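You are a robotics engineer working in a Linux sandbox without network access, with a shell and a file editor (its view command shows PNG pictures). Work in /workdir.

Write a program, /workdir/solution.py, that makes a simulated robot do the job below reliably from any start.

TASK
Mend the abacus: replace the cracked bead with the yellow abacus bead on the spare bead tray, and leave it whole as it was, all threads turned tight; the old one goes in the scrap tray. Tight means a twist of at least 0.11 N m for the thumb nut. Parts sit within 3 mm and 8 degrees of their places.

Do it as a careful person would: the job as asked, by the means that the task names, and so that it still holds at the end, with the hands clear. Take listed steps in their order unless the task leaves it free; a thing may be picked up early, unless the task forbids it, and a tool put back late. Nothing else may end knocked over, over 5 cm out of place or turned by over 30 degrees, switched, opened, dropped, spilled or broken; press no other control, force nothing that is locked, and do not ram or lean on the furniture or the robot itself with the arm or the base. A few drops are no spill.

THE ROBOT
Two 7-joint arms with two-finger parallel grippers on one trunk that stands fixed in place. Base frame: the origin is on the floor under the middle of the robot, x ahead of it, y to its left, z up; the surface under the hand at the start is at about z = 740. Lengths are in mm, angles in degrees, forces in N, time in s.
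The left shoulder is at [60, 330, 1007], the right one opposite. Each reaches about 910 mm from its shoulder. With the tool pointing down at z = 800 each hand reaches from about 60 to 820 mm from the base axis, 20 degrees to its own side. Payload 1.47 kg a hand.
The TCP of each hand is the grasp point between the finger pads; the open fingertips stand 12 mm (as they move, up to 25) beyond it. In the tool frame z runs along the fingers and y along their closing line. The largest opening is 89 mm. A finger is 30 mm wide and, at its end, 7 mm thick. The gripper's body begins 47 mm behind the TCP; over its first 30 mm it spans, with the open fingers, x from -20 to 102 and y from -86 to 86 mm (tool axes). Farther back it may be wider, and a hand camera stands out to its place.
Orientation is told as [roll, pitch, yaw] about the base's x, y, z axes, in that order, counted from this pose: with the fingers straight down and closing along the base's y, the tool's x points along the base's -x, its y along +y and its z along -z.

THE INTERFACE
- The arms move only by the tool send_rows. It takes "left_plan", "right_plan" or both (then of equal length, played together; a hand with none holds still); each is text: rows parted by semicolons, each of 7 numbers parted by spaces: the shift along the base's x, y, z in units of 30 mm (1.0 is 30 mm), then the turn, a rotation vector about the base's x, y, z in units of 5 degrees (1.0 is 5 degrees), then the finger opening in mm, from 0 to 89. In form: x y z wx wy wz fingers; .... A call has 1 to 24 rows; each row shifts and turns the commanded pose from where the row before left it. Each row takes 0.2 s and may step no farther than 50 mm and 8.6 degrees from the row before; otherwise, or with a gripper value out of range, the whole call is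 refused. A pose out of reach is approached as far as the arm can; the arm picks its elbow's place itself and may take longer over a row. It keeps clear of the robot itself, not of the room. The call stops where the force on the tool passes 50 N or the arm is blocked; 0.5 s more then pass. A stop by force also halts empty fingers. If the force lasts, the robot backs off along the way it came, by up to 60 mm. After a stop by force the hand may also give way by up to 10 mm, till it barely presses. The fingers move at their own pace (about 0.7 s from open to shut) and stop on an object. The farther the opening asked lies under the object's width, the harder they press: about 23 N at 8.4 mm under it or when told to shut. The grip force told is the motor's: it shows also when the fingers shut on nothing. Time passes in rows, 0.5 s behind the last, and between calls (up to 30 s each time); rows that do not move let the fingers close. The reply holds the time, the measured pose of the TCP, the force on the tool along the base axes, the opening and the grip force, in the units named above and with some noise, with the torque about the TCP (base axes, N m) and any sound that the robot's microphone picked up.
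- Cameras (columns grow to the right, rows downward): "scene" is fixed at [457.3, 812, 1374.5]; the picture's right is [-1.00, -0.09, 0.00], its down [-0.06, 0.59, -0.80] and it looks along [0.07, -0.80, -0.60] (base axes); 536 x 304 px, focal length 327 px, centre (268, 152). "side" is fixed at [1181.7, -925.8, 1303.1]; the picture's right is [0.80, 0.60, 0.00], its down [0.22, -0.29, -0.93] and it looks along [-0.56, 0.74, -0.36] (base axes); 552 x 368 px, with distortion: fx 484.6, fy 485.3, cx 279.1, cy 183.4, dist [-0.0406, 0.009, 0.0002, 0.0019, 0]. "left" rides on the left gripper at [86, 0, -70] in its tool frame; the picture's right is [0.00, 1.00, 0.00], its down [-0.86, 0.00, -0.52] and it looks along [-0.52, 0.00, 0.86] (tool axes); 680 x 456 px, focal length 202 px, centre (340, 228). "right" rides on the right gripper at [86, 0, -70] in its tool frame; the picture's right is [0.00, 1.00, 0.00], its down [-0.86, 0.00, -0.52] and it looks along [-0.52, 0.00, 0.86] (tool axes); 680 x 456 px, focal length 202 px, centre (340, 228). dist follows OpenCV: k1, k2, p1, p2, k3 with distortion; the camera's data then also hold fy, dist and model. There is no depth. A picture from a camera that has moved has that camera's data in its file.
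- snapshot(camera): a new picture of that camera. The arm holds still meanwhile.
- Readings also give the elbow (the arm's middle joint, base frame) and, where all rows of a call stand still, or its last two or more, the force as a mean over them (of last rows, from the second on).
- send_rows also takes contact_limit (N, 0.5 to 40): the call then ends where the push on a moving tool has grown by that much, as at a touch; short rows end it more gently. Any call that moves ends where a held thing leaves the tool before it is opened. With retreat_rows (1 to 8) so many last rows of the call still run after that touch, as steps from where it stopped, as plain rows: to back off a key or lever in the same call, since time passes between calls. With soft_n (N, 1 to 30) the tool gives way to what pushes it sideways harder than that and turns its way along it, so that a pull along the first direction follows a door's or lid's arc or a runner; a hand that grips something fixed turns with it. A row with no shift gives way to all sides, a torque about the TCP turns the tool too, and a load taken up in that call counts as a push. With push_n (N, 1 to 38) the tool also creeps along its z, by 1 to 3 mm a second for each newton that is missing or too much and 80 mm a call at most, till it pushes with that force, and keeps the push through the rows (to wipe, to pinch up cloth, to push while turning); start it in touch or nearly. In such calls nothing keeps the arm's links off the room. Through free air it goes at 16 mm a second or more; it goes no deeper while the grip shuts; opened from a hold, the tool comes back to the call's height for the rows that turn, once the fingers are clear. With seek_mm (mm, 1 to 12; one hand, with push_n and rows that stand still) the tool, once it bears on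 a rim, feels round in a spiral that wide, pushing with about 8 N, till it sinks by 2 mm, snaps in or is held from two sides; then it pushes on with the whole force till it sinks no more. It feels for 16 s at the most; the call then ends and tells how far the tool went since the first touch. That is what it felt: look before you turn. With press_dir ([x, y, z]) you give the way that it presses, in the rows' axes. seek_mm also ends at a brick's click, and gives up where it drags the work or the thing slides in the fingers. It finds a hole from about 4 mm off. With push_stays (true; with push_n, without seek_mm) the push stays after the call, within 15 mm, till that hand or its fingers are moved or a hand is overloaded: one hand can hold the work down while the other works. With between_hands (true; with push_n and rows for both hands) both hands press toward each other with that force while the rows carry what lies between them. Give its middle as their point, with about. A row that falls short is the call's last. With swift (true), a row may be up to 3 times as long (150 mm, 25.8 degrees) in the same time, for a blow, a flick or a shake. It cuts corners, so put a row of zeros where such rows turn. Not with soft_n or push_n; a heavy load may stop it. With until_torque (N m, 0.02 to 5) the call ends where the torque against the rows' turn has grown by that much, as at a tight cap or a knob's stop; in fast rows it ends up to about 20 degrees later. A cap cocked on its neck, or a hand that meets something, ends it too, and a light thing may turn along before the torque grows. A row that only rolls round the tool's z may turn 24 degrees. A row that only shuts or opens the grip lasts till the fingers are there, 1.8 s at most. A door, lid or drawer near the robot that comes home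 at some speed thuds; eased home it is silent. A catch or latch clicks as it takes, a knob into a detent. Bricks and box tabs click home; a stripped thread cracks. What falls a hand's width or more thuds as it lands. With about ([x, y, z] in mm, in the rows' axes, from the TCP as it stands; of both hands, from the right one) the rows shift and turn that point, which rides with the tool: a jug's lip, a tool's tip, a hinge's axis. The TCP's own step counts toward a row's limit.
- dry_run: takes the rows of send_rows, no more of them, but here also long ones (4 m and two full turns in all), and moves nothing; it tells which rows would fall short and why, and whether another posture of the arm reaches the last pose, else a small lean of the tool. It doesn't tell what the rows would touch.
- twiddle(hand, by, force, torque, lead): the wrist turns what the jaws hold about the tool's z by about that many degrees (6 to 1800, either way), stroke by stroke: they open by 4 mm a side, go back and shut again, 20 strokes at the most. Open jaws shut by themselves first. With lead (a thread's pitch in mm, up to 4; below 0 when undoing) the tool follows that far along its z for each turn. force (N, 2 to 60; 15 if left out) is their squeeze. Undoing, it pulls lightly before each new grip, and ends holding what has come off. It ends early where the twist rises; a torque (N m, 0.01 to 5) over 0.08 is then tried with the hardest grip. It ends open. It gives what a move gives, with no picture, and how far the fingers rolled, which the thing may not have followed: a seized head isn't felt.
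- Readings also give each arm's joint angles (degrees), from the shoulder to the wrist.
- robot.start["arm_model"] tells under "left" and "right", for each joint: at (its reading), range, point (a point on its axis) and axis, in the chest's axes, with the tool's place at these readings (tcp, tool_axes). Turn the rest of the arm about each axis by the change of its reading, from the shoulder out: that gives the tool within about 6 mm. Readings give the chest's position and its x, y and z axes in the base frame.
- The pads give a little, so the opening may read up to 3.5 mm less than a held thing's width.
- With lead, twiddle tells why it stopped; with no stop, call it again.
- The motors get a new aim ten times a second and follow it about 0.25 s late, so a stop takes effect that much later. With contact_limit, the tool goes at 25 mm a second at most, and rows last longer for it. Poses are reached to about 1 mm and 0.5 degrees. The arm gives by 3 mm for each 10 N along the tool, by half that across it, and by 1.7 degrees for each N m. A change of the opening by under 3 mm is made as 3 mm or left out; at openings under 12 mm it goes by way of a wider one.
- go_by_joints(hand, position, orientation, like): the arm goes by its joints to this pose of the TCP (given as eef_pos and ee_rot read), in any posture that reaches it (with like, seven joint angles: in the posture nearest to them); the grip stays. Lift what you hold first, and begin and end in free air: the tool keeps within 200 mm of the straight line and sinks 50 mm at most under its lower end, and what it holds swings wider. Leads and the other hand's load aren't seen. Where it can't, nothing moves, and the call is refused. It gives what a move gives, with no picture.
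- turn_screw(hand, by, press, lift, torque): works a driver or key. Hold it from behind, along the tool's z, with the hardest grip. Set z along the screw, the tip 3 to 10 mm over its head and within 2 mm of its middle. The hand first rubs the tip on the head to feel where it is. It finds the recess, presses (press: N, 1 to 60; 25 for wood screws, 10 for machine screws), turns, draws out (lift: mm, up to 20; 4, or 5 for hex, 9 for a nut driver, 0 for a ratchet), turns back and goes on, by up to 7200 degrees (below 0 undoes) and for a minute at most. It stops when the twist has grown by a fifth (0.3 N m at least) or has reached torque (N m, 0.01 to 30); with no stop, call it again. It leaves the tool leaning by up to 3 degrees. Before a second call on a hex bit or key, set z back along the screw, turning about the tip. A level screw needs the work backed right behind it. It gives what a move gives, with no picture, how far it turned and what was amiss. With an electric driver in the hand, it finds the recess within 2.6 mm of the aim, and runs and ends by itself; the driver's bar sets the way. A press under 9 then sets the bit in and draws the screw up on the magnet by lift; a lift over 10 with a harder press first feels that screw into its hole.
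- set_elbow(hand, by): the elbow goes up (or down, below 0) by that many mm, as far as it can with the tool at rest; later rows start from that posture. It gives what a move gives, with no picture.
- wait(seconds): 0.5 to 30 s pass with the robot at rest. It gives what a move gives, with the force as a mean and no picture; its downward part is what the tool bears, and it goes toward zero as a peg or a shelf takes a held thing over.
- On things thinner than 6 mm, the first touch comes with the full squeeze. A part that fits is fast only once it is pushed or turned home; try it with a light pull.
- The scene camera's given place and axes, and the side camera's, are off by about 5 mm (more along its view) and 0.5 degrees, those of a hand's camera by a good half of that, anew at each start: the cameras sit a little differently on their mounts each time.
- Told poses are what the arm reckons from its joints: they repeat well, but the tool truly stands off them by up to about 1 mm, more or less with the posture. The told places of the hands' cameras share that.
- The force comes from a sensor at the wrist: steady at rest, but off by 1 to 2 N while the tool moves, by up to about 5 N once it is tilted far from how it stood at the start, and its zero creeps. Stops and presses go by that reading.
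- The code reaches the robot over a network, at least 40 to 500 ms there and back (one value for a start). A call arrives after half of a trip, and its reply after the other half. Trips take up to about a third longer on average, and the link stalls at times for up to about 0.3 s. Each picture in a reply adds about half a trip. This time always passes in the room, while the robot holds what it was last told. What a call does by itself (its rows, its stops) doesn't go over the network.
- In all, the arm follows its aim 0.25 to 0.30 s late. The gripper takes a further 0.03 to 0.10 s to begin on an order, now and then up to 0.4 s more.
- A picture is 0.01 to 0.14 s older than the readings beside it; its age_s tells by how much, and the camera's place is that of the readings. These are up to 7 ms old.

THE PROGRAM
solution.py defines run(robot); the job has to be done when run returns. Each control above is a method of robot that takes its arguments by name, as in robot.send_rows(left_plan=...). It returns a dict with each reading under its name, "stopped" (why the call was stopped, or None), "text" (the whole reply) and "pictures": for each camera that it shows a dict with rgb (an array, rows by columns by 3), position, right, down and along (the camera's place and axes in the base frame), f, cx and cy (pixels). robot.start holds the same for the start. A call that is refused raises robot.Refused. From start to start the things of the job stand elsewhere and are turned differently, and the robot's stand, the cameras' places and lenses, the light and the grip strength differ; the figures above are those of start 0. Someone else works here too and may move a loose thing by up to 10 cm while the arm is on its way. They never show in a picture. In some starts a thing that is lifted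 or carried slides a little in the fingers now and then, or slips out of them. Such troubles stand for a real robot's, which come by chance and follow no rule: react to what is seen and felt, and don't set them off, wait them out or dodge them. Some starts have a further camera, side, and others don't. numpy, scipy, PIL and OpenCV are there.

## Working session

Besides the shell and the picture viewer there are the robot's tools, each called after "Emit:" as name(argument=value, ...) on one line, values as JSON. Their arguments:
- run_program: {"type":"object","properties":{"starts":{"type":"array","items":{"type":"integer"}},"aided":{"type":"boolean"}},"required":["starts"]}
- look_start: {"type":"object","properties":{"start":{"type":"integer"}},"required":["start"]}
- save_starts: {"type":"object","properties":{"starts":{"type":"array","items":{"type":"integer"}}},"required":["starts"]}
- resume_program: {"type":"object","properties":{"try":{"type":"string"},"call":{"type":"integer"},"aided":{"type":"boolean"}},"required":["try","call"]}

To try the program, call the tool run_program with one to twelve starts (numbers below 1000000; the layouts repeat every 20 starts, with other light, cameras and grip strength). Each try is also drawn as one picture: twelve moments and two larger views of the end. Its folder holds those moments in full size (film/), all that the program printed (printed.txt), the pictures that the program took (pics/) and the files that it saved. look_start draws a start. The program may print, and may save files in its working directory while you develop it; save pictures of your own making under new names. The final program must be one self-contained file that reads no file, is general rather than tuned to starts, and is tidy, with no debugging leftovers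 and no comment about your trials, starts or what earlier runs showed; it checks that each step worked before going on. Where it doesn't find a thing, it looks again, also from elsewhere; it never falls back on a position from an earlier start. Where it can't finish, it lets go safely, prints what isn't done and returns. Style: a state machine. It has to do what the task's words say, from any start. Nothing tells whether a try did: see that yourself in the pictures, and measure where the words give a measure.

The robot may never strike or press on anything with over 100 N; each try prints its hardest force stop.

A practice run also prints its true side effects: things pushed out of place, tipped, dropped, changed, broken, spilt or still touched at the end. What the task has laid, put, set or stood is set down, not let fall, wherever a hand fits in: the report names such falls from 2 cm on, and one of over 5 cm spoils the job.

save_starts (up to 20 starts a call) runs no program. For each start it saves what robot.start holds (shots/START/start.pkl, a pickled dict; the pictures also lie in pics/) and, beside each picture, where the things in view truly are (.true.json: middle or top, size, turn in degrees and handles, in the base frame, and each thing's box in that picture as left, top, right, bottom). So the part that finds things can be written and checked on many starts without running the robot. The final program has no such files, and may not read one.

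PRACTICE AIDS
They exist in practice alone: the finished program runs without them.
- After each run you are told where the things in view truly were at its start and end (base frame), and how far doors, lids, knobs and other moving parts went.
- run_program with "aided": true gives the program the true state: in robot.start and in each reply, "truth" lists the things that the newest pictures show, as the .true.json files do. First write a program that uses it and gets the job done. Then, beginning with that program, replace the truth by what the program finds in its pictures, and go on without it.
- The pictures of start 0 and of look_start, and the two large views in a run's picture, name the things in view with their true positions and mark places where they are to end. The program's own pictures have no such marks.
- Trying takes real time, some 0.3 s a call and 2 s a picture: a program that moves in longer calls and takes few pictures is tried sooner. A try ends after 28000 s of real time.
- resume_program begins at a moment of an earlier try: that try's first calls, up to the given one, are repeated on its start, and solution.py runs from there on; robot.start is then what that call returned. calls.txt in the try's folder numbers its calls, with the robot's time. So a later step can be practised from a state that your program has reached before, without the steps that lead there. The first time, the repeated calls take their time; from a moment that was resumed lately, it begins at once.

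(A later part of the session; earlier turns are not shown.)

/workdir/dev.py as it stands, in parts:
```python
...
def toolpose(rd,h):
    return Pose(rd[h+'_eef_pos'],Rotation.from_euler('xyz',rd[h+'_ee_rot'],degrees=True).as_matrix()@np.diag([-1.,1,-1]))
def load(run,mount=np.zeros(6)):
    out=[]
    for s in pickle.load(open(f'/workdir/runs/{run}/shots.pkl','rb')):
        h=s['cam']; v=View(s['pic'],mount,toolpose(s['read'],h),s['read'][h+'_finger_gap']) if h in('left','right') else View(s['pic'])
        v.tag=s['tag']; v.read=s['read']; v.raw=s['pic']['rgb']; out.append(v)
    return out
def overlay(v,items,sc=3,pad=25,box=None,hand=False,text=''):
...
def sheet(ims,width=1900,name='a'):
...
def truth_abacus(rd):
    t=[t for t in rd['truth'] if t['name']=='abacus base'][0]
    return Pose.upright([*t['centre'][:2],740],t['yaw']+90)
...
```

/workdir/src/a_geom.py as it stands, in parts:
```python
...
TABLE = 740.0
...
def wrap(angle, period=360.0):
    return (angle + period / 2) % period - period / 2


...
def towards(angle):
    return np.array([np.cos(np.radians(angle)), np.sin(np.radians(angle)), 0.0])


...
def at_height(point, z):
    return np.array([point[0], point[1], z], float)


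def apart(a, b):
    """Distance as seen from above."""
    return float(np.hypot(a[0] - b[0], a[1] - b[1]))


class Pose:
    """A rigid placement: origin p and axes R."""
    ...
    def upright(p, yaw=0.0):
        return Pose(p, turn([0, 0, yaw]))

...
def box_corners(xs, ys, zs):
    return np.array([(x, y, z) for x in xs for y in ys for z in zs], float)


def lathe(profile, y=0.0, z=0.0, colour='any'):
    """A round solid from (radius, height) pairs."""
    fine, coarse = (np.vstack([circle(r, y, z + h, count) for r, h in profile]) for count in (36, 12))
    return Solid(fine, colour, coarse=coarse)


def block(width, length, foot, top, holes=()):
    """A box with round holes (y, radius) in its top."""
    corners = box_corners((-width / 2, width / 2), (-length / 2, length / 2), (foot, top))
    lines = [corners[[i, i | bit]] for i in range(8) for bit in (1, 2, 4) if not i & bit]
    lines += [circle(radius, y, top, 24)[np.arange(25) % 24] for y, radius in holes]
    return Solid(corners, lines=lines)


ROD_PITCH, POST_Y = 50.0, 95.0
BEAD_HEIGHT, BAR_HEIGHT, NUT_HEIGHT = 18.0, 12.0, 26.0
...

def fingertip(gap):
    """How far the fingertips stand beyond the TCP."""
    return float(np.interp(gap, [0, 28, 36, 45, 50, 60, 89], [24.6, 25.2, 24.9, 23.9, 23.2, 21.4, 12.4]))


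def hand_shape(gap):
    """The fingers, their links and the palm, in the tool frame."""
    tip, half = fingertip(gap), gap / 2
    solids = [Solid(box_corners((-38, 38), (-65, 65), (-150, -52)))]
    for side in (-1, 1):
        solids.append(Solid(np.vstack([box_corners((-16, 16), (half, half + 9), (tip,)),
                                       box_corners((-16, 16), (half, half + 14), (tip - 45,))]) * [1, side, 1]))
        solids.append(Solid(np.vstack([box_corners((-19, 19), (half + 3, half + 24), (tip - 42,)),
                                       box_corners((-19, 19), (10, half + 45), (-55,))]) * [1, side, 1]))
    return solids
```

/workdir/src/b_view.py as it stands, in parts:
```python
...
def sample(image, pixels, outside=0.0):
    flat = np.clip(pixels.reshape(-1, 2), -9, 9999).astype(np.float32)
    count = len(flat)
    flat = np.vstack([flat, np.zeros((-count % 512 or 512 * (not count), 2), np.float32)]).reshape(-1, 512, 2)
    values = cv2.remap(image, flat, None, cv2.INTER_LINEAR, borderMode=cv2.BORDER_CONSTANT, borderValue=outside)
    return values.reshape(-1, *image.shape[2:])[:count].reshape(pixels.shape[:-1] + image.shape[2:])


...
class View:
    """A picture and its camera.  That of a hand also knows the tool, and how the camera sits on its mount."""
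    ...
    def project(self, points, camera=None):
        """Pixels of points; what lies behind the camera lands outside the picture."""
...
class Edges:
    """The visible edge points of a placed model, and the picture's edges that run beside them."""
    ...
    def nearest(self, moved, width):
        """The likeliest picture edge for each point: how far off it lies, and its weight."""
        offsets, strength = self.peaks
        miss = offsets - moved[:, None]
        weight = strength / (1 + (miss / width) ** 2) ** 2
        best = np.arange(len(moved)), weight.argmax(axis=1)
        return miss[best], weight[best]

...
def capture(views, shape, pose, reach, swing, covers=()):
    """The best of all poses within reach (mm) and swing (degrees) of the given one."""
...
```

View /workdir/v/a.png

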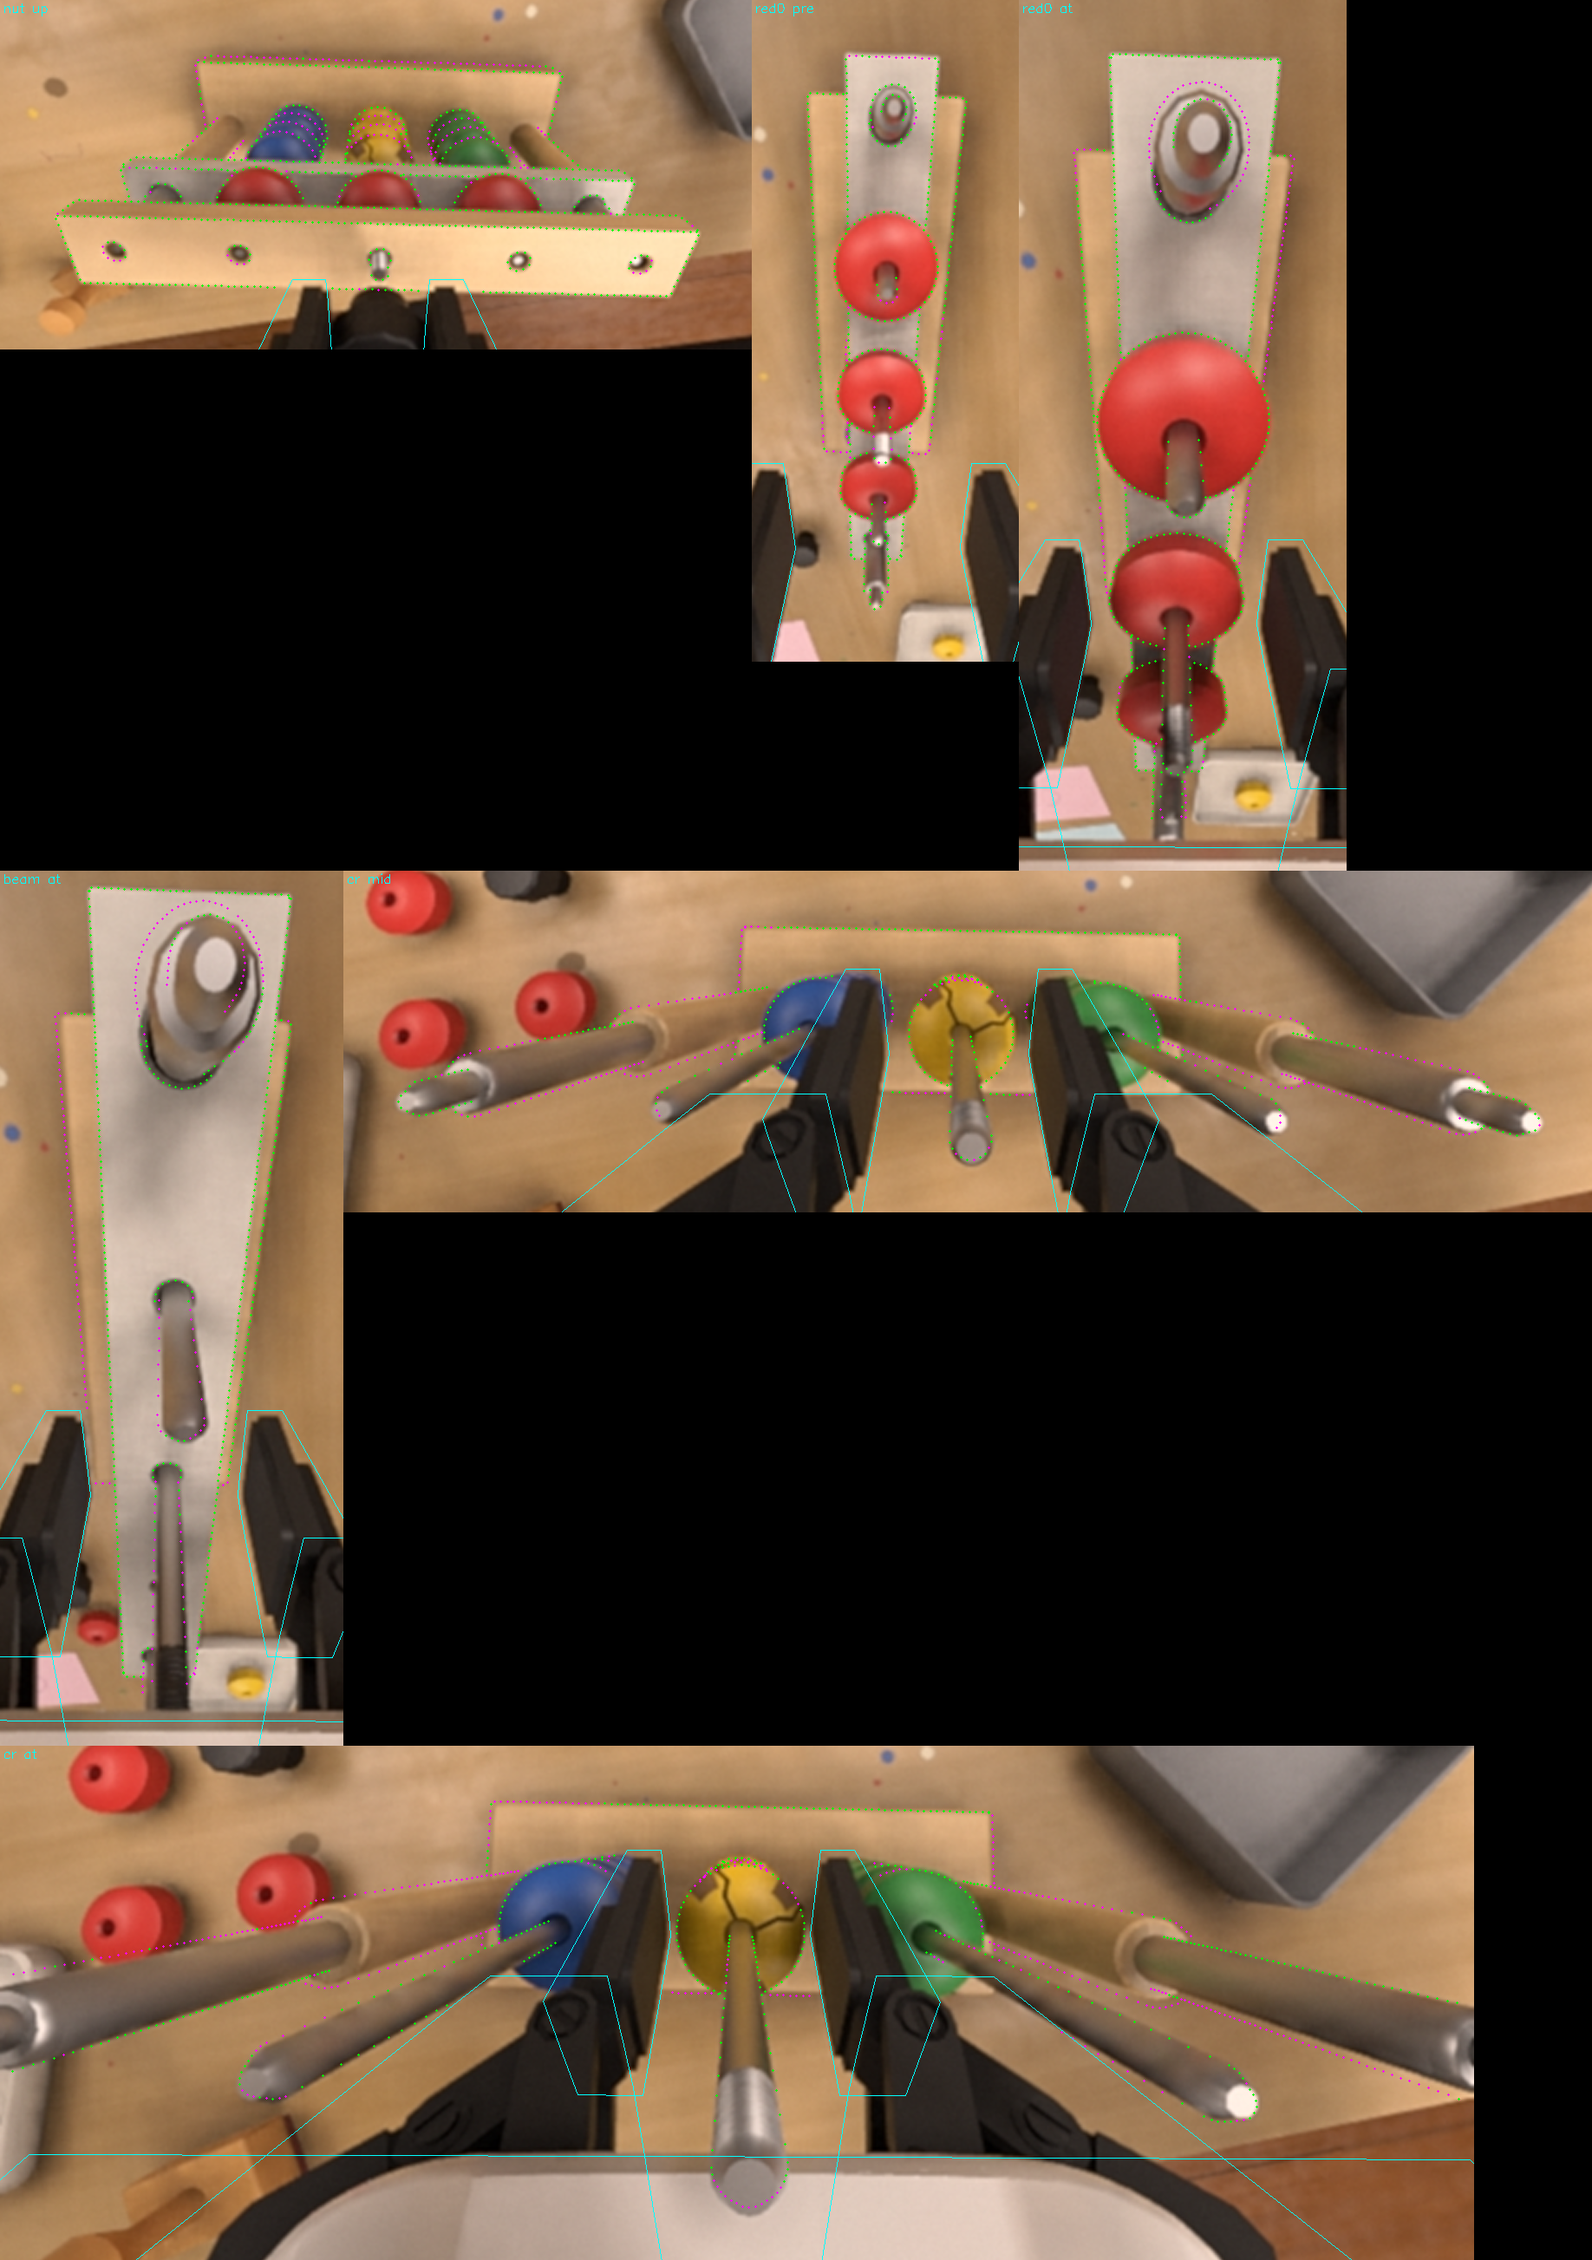

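```bash
cd /workdir && cat > t2.py <<'E'
from dev import *
D=dict(post=94.,rh=4.,ph=6.5,railh=3.6,nr=13.7,nn=8.5,nz=12.,nt=25.,rod=2.6,tip=169.,pin=168.,pinr=3.,ttip=182.,thr=3.,pr=9.,sr=5.5,beam=114.,rail=158.,base=23.,bw=80.,bl=220.,z0=24.,br=18.,bb=5.5,w=28.,l=220.)
def build(d,parts):
    prof=[(8,0),(d['br'],d['bb']),(d['br'],18-d['bb']),(8,18)]
    bar=lambda a,b,z:[block(d['w'],d['l'],z,z+12,[(y,a) for y in(-50,0,50)]+[(y,b) for y in(-d['post'],d['post'])])]
    S=[block(d['bw'],d['bl'],0,d['base'])]
    for y in(-d['post'],d['post']):
        S+=[lathe([(d['pr'],24),(d['pr'],d['beam'])],y),lathe([(d['sr'],114),(d['sr'],d['rail'])],y),lathe([(d['pinr'],158),(d['pinr'],d['pin']-2),(1.6,d['pin'])],y)]
    for y,c,n,t in((50,'blue',4,d['tip']),(0,'yellow',3+('old' in parts),169),(-50,'green',4,d['tip'])):
        S.append(lathe([(d['rod'],24),(d['rod'],t-2),(1.6,t)],y))
        S+=[lathe(prof,y,d['z0']+18*k,c) for k in range(n)]
    S.append(lathe([(d['thr'],167),(d['thr'],d['ttip']-1.5),(2,d['ttip'])]))
    if 'beam' in parts: S+=bar(d['rh'],d['ph'],d['beam'])
    for y in(-50,0,50):
        if y in parts: S.append(lathe(prof,y,d['beam']+12,'red'))
    if 'rail' in parts: S+=bar(d['railh'],d['railh'],d['rail'])
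    if 'nut' in parts: S+=[lathe([(d['nn'],0),(d['nn'],d['nz'])],0,d['rail']+12,'any'),lathe([(d['nr'],d['nz']),(d['nr'],d['nt'])],0,d['rail']+12,'any')]
    return S
m=np.array([-0.2,0.35,0.16,0.24,-0.26,0.04]); V=load('008_start10',m)
A=['old','beam',0,50,-50,'rail','nut']
use={0:A,1:A,2:A,3:A,4:A,5:A,9:A[:6],12:A[:6],18:A[:5],19:A[:5],25:['old','beam',50,-50],30:['old','beam',-50],31:['old','beam',-50],36:A[:2],42:A[:1],43:A[:1],44:A[:1],49:[],47:[]}
P={i:Pose(*a) for i,a in pickle.load(open('v/P.pkl','rb')).items()}
W=load('003_start0'); print([w.tag for w in W])
for j,w in enumerate(W):
    if w.tool is None: continue
    S=build(D,A); p=capture([w],S,truth_abacus(W[0].read),8,3); p,s=fit([w],S,p,[5,5,3,1,1,3]); print(w.tag,s)
    if s>.6 and w.tag[0]=='t': V.append(w); use[len(V)-1]=A; P[len(V)-1]=p
def score(d):
    t=0
    S={}
    for i,parts in use.items():
        k=tuple(parts)
        if k not in S: S[k]=build(d,parts)
        e=Edges(V[i],S[k],P[i],2); m,w=e.nearest(np.zeros(len(e.points)),.8); t+=(w-0.3).sum()
    return t
for it,st in enumerate((.5,.3,.2)):
    for i,parts in use.items():
        P[i],s=fit([V[i]],build(D,parts),P[i],[5,5,3,.5,.5,3])
        if it==2: print(i,V[i].tag,P[i].p,'%.2f %.2f %.2f'%(P[i].yaw,P[i].lean,s))
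    s0=score(D)
    for k in D:
        for sg in(-1,1):
            n=0
            while n<5:
                s=score({**D,k:D[k]+sg*st})
                if s<=s0+1: break
                s0=s; D[k]+=sg*st; n+=1
            if n: break
    print(s0,{k:round(v,1) for k,v in D.items()},flush=True)
sheet([overlay(V[i],[(build(D,use[i]),P[i])],2.5) for i in(5,43,49,len(V)-1,len(V)-2)])
E
time python3 t2.py
```

```text
['top1050', 'top965', 't20', 't45', 't50', '', '']
top1050 0.8475609756097561
top965 0.8609958506224067
t20 0.8173374613003096
t45 0.823088455772114
t50 0.7874203821656051
4255.600007964556 {'post': 94.0, 'rh': 4.5, 'ph': 7.0, 'railh': 3.6, 'nr': 13.7, 'nn': 8.5, 'nz': 13.0, 'nt': 25.0, 'rod': 3.1, 'tip': 169.0, 'pin': 168.0, 'pinr': 3.0, 'ttip': 182.0, 'thr': 3.0, 'pr': 8.5, 'sr': 5.5, 'beam': 114.0, 'rail': 158.0, 'base': 22.5, 'bw': 79.5, 'bl': 219.5, 'z0': 24.0, 'br': 18.0, 'bb': 5.5, 'w': 28.0, 'l': 220.0}
4531.522565675354 {'post': 94.0, 'rh': 4.5, 'ph': 7.0, 'railh': 3.6, 'nr': 13.7, 'nn': 8.5, 'nz': 13.0, 'nt': 25.0, 'rod': 2.8, 'tip': 169.3, 'pin': 168.0, 'pinr': 3.0, 'ttip': 182.0, 'thr': 3.0, 'pr': 8.5, 'sr': 5.5, 'beam': 114.0, 'rail': 158.0, 'base': 22.2, 'bw': 79.2, 'bl': 219.2, 'z0': 23.7, 'br': 18.0, 'bb': 5.2, 'w': 28.0, 'l': 220.0}
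0 cal0 [490.76  -7.95 739.1 ] -11.57 0.06 0.79
1 cal1 [490.5   -8.04 738.96] -11.56 0.09 0.87
2 cal2 [490.64  -8.41 738.95] -11.57 0.14 0.77
3 cal3 [490.79  -7.57 738.82] -11.68 0.12 0.82
4 cal4 [490.61  -8.46 738.7 ] -11.59 0.08 0.90
5 nut at [490.87  -8.11 739.26] -11.58 0.08 0.81
9 nut up [490.09  -8.67 739.21] -12.50 0.04 0.81
12 rail pre [489.76  -8.74 738.73] -12.66 0.06 0.95
18 red0 pre [489.76  -8.72 739.09] -12.40 0.15 0.93
19 red0 at [489.96  -8.27 739.18] -12.41 0.15 0.94
25 red+ at [489.96  -8.56 739.44] -12.46 0.21 0.92
30 red- pre [490.02  -8.47 738.49] -12.41 0.19 0.83
31 red- at [489.76  -8.21 739.46] -12.38 0.07 0.88
36 beam pre [490.12  -8.65 739.31] -12.29 0.32 0.91
42 cr pre [490.09  -8.51 737.98] -12.00 0.11 0.82
43 cr mid [489.65  -8.28 738.4 ] -12.00 0.10 0.87
44 cr at [489.97  -8.32 738.7 ] -11.98 0.13 0.86
49 cr parked [490.14  -8.55 738.23] -12.17 0.35 0.78
47 cr up [490.38  -6.89 738.  ] -12.01 0.12 0.75
56 top1050 [634.54 -11.57 741.68] -22.40 0.02 0.85
57 top965 [634.06 -11.84 741.26] -22.46 0.10 0.86
58 t20 [632.96 -11.44 741.29] -22.41 0.14 0.83
59 t45 [632.09 -11.12 741.68] -22.46 0.15 0.84
60 t50 [631.78 -11.22 741.55] -22.49 0.13 0.82
4742.827501790261 {'post': 94.0, 'rh': 4.3, 'ph': 7.0, 'railh': 3.6, 'nr': 13.7, 'nn': 8.5, 'nz': 13.0, 'nt': 25.0, 'rod': 3.0, 'tip': 169.1, 'pin': 167.8, 'pinr': 3.0, 'ttip': 182.0, 'thr': 3.0, 'pr': 8.7, 'sr': 5.3, 'beam': 114.0, 'rail': 158.0, 'base': 22.0, 'bw': 79.0, 'bl': 219.2, 'z0': 23.7, 'br': 17.8, 'bb': 5.0, 'w': 28.0, 'l': 220.0}
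real	2m15.367s
user	2m13.025s
sys	0m0.823s
```

View /workdir/v/a.png

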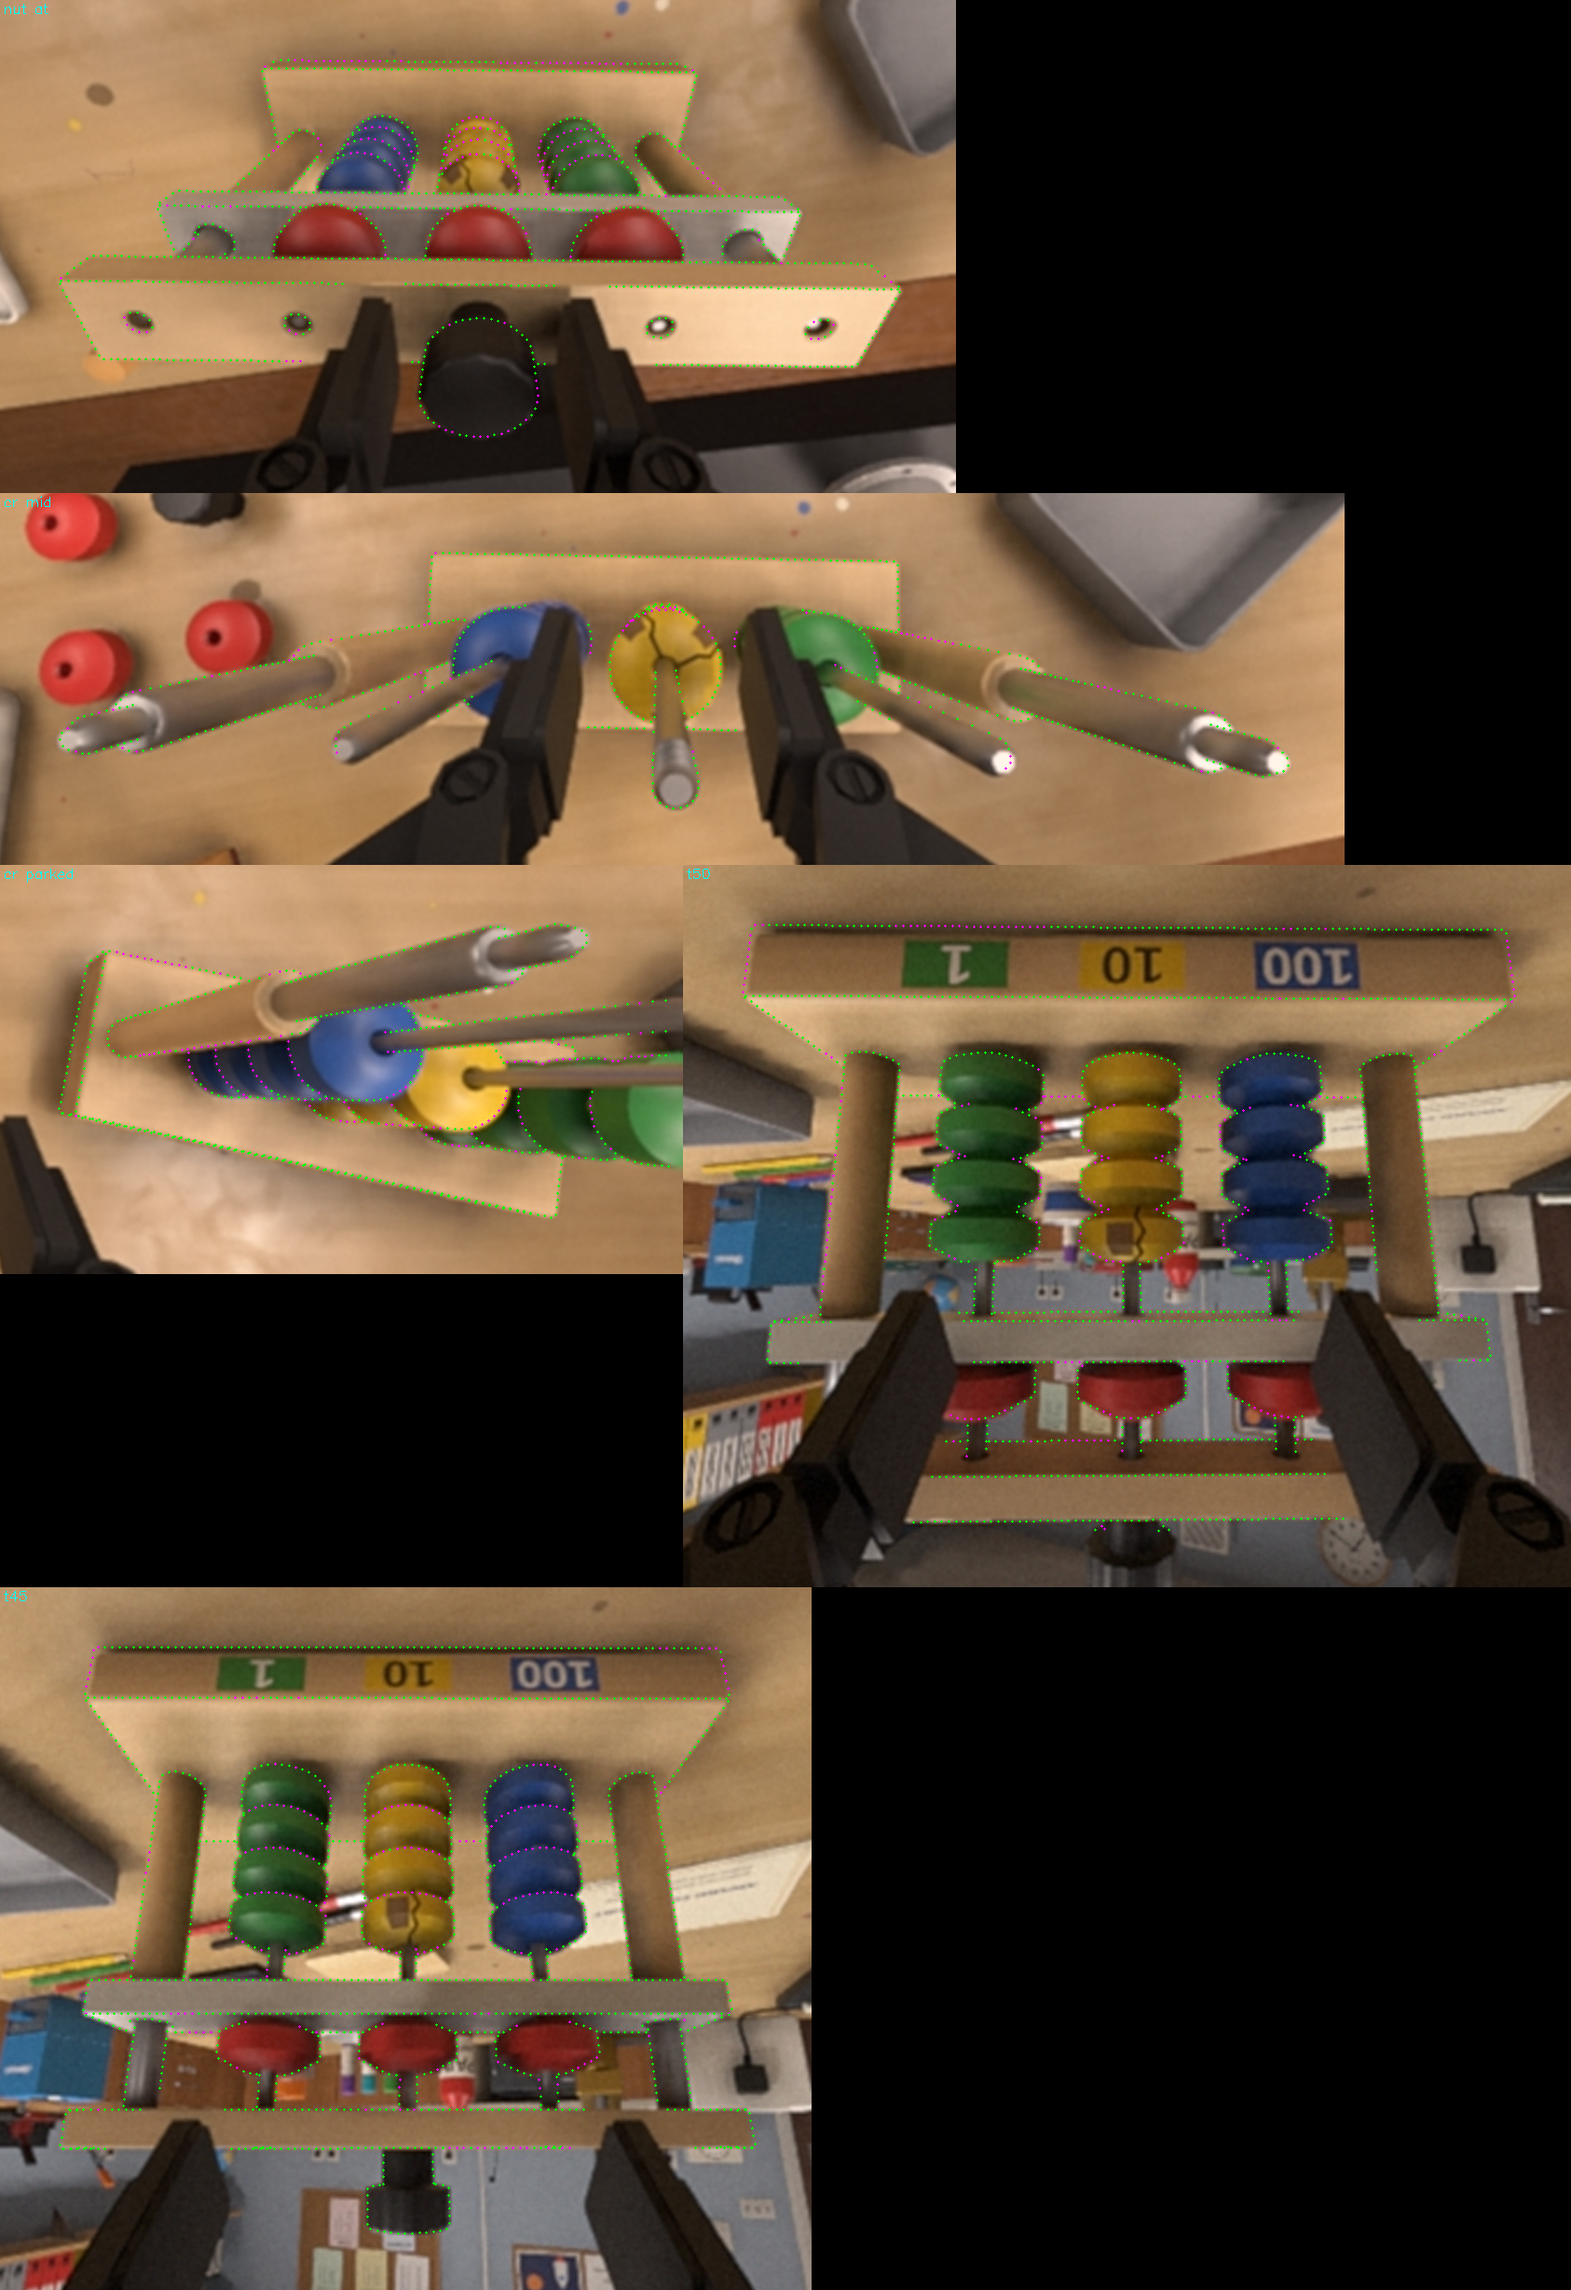

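```bash
cd /workdir && python3 - <<'E'
s=open('src/a_geom.py').read()
a=s.index('ROD_PITCH, POST_Y'); b=s.index('def fingertip')
s=s[:a]+'''ROD_PITCH, POST_Y = 50.0, 94.0
BEAD_HEIGHT, BAR_HEIGHT, NUT_HEIGHT = 18.0, 12.0, 25.0
BASE_TOP, BEAM_SEAT, RAIL_SEAT, ROD_TIP, THREAD_TIP = 24.0, 114.0, 158.0, 169.0, 182.0
BEAD_PROFILE = [(8, 0), (17.9, 5.2), (17.9, 12.8), (8, 18)]


def bead_shape(colour, y=0.0, z=0.0):
    return [lathe(BEAD_PROFILE, y, z, colour)]


def bar_shape(rod_hole, post_hole, z=0.0):
    holes = [(y, rod_hole) for y in (-ROD_PITCH, 0, ROD_PITCH)] + [(y, post_hole) for y in (-POST_Y, POST_Y)]
    return [block(28, 220, z, z + BAR_HEIGHT, holes)]


def nut_shape(z=0.0):
    return [lathe([(8.5, 0), (8.5, 13)], 0, z), lathe([(13.7, 13), (13.7, NUT_HEIGHT)], 0, z)]


def frame_shape():
    """What is never taken off the abacus."""
    solids = [block(79.4, 219.4, 0, 22.4)]
    for y in (-POST_Y, POST_Y):
        solids.append(lathe([(8.7, BASE_TOP), (8.7, BEAM_SEAT)], y))
        solids.append(lathe([(5.4, BEAM_SEAT), (5.4, RAIL_SEAT)], y))
        solids.append(lathe([(3, RAIL_SEAT), (3, ROD_TIP - 3), (1.6, ROD_TIP - 1)], y))
    for y, colour, count, tip in ((ROD_PITCH, 'blue', 4, ROD_TIP), (0, 'yellow', 3, THREAD_TIP),
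                                  (-ROD_PITCH, 'green', 4, ROD_TIP)):
        solids.append(lathe([(2.9, BASE_TOP), (2.9, tip - 2), (1.7, tip)], y))
        for level in range(count):
            solids += bead_shape(colour, y, BASE_TOP + level * BEAD_HEIGHT)
    return solids


'''+s[b:]
s=s.replace("box_corners((-19, 19), (half + 3, half + 24), (tip - 42,))","box_corners((-16, 16), (half + 2, half + 22), (tip - 40,))").replace("box_corners((-19, 19), (10, half + 45), (-55,))","box_corners((-16, 16), (half, half + 42), (-55,))")
open('src/a_geom.py','w').write(s)
E
cat > src/c_find.py <<'E'


# ---------------------------------------------------------------- finding things

class Grid:
    """Cells on the table, as a picture whose columns follow x and whose rows follow y."""

    def __init__(self, xs, ys, cell):
        self.origin, self.cell = np.array([xs[0], ys[0]], float), cell
        self.xy = np.stack(np.meshgrid(np.arange(*xs, cell), np.arange(*ys, cell)), axis=-1).astype(float)

    @staticmethod
    def around(point, reach, cell):
        return Grid((point[0] - reach, point[0] + reach), (point[1] - reach, point[1] + reach), cell)

    def points(self, z):
        return np.dstack([self.xy, np.full(self.xy.shape[:2], z)])

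    def read(self, layer, points, outside=0.0):
        return sample(layer, (np.asarray(points)[..., :2] - self.origin) / self.cell, outside)

    def slid(self, layer, vector):
        """What the layer holds at that offset from each cell."""
        return self.read(layer, self.xy + vector[:2])

    def best(self, score, z):
        return at_height(self.xy.reshape(-1, 2)[score.argmax()], z)


def search_abacus(views):
    """Rough poses of the abacus, the likeliest first, from its three coloured stacks of beads."""
    grid = Grid((150, 950), (-550, 550), 5.0)
    stacks = {}
    for colour, levels in (('blue', (35, 60, 85)), ('yellow', (35, 50, 70)), ('green', (35, 60, 85))):
        stacks[colour] = [cv2.GaussianBlur(np.mean([sample(view.colour(colour), view.project(grid.points(TABLE + z)))
                                                    for z in levels], axis=0), (0, 0), 1.5) for view in views]
    best, best_yaw = np.zeros(grid.xy.shape[:2], np.float32), np.zeros(grid.xy.shape[:2])
    for yaw in np.arange(-180, 180, 5.0):
        step = towards(yaw + 90) * ROD_PITCH
        score = 0
        for blue, yellow, green in zip(*stacks.values()):
            score = score + np.cbrt(np.maximum(grid.slid(blue, step) - blue / 2, 0) * yellow
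                                    * np.maximum(grid.slid(green, -step) - green / 2, 0))
        best_yaw[score > best] = yaw
        best = np.maximum(best, score)
    poses = []
    while len(poses) < 3 and best.max() > 0.12:
        point = grid.best(best, TABLE)
        poses.append(Pose.upright(point, best_yaw.flat[best.argmax()]))
        best[np.linalg.norm(grid.xy - point[:2], axis=-1) < 60] = 0
    return poses
E
cat >> dev.py <<'E'
def start_views(s):
    d=pickle.load(open(f'/workdir/shots/{s}/start.pkl','rb')); out={}
    for c,p in d['pictures'].items():
        v=View(p,np.zeros(6),toolpose(d,c),89) if c in('left','right') else View(p); v.raw=p['rgb']; v.tag=f'{s}{c}'; out[c]=v
    T=[t for f in glob.glob(f'/workdir/shots/{s}/pics/*.true.json') for t in json.load(open(f))['things']]
    return out,T
FULL=frame_shape()+bead_shape('yellow',0,78)+bar_shape(4.3,7,BEAM_SEAT)+sum([bead_shape('red',y,126) for y in(-50,0,50)],[])+bar_shape(3.6,3.6,RAIL_SEAT)+nut_shape(170)
E
cat > t3.py <<'E'
from dev import *
for s in range(20):
    V,T=start_views(s); P=truth_abacus({'truth':T}); o=[]
    for names in(['scene','left','right','side'],['scene','left','right'],['scene'],['left','right']):
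        t=time.time(); ps=search_abacus([V[n] for n in names])
        o.append('%4.0f %4.0f n%d'%(apart(ps[0].p,P.p),wrap(ps[0].yaw-P.yaw),len(ps)) if ps else '    none    ')
    print(s,' | '.join(o),'%.1fs'%(time.time()-t))
E
python3 t3.py
```

```text
0    4   -3 n3 |    4   -3 n3 |    4   -3 n3 |    8   -3 n3 0.3s
1    1    3 n3 |    1   -2 n3 |    9   -2 n3 |    6   -2 n3 0.3s
2    5    0 n3 |    5    0 n3 |    6   -5 n3 |    8    0 n3 0.3s
3    5   -2 n3 |    9    3 n3 |   18   -2 n3 |    5    3 n3 0.3s
4    8    2 n3 |    8    2 n3 |    8    2 n3 |    8    2 n3 0.3s
5    9    4 n3 |    9    4 n3 |   20   -1 n2 |    9    4 n3 0.3s
6    2    0 n3 |    2    0 n3 |    9    0 n2 |    2    0 n3 0.3s
7    5    2 n3 |    5    2 n2 |    6    2 n3 |   10    2 n1 0.3s
8    9    3 n3 |    8    3 n3 |   20   -2 n3 |    9    3 n3 0.3s
9    8   -3 n3 |    4   -3 n2 |   18    2 n1 |    8    2 n2 0.3s
10    8    1 n3 |    8    1 n2 |   10    1 n1 |    8    1 n1 0.2s
11    7   -2 n3 |    2    3 n3 |    5    3 n3 |    9   -2 n3 0.3s
12    9    0 n3 |    6    0 n3 |   14    0 n3 |    6    0 n3 0.3s
13    6   -3 n3 |    5   -3 n3 |    6    2 n1 |    5   -3 n3 0.3s
14    6    4 n3 |    6    4 n3 |   17    4 n3 |   12   -1 n1 0.2s
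15    2    4 n3 |    2    4 n3 |    8   -1 n2 |    2    4 n3 0.2s
16    3   -1 n3 |    4   -1 n2 |   12    4 n1 |    4   -1 n2 0.3s
17    5   -1 n3 |    5   -1 n3 |   10   -1 n1 |    7   -1 n3 0.3s
18    9   -3 n3 |    4   -3 n3 |    1    2 n3 |    9   -3 n2 0.3s
19    4    0 n3 |    9    0 n3 |   25    0 n2 |    4    0 n2 0.3s
```

```bash
cd /workdir && df -h . | tail -1; du -sh runs/*; cat runs/009_start17/pics/007_left.json; python3 - <<'E'
import pickle,glob
for r in('009_start17','008_start10'):
    S=pickle.load(open(f'runs/{r}/shots.pkl','rb'))
    print(S[-1]['read'].keys()); 
    print(S[3]['read']['text'][:1500])
E
grep -h STOP runs/*/printed.txt | cut -c1-200 | sed 's/row [0-9]*/row N/' | sort | uniq -c; grep -n "fall short" runs/009_start17/printed.txt | cut -c1-1200
```

```text
/dev/vda        252G  1.7G   80G   3% /
6.1M	runs/002_start0
15M	runs/003_start0
25M	runs/004_start0
22M	runs/005_start0
24M	runs/006_start0
6.0M	runs/007_start0
76M	runs/008_start10
15M	runs/009_start16
15M	runs/009_start17
{"position": [560.2, -106.5, 1129.3], "right": [-0.6554, -0.7553, -0.0005], "down": [-0.6459, 0.5601, 0.5188], "along": [-0.3915, 0.3402, -0.855], "f": 201.7, "cx": 340.0, "cy": 228.0, "age_s": 0.041}dict_keys(['stopped', 'text', 'clock', 'left_eef_pos', 'left_ee_rot', 'left_contact_force', 'left_wrist_torque', 'left_finger_gap', 'left_finger_force', 'left_joint angles', 'left_elbow', 'right_eef_pos', 'right_ee_rot', 'right_contact_force', 'right_wrist_torque', 'right_finger_gap', 'right_finger_force', 'right_joint angles', 'right_elbow', 'chest position', 'chest axes', 'truth', "right joints allow a turn about the tool's z of", 'left hand would fall short', 'every row is in reach', "left joints allow a turn about the tool's z of", 'taken', 'left_mean force', 'right_mean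 force', 'stopped in row 3 (left hand)', 'stopped in row 4 (left hand)', 'stopped in row 17 (left hand)', 'stopped in row 2 (left hand)'])
taken
dict_keys(['stopped', 'text', 'clock', 'left_eef_pos', 'left_ee_rot', 'left_contact_force', 'left_wrist_torque', 'left_finger_gap', 'left_finger_force', 'left_joint angles', 'left_elbow', 'right_eef_pos', 'right_ee_rot', 'right_contact_force', 'right_wrist_torque', 'right_finger_gap', 'right_finger_force', 'right_joint angles', 'right_elbow', 'chest position', 'chest axes', 'truth', "right joints allow a turn about the tool's z of", "left joints allow a turn about the tool's z of", 'taken', 'left_mean force', 'right_mean force', 'fingers rolled', 'strokes', 'stopped in row 9 (left hand)', 'stopped in row 10 (left hand)', 'stopped in row 11 (left hand)', 'stopped in row 19 (left hand)'])
taken
      9 STOP stopped in row N (left hand): the force on the tool changed by as much as was asked; the commanded 
      7 STOP stopped in row N (left hand): the force on the tool changed by as much as was asked; the commanded p
      6 STOP stopped in row N (left hand): the force on the tool changed by as much as was asked; the commanded pose now lies on the row's line, as far along as the tool got
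      2 STOP stopped in row N (right hand): the force on the tool changed by as much as was asked; the commanded
      1 STOP stopped in row N (right hand): the force on the tool changed by as much as was asked; the commanded 
      2 STOP stopped in row N (right hand): the force on the tool changed by as much as was asked; the commanded pose now lies on the row's line, as far along as the tool got
      1 STOP stopped in row N (right hand): the force on the tool passed its limit at 61 N (the readings are from after the stop); the commanded pose is now the measured one
3:{'stopped': None, 'text': 'left hand would fall short: row 1 (row 1: the arm is stretched; short by 331.0 mm and 0.0 degrees; no clear posture reaches the last pose from here)', 'left hand would fall short': 'row 1 (row 1: the arm is stretched; short by 331.0 mm and 0.0 degrees; no clear posture reaches the last pose from here)', 'pictures': {}}
```

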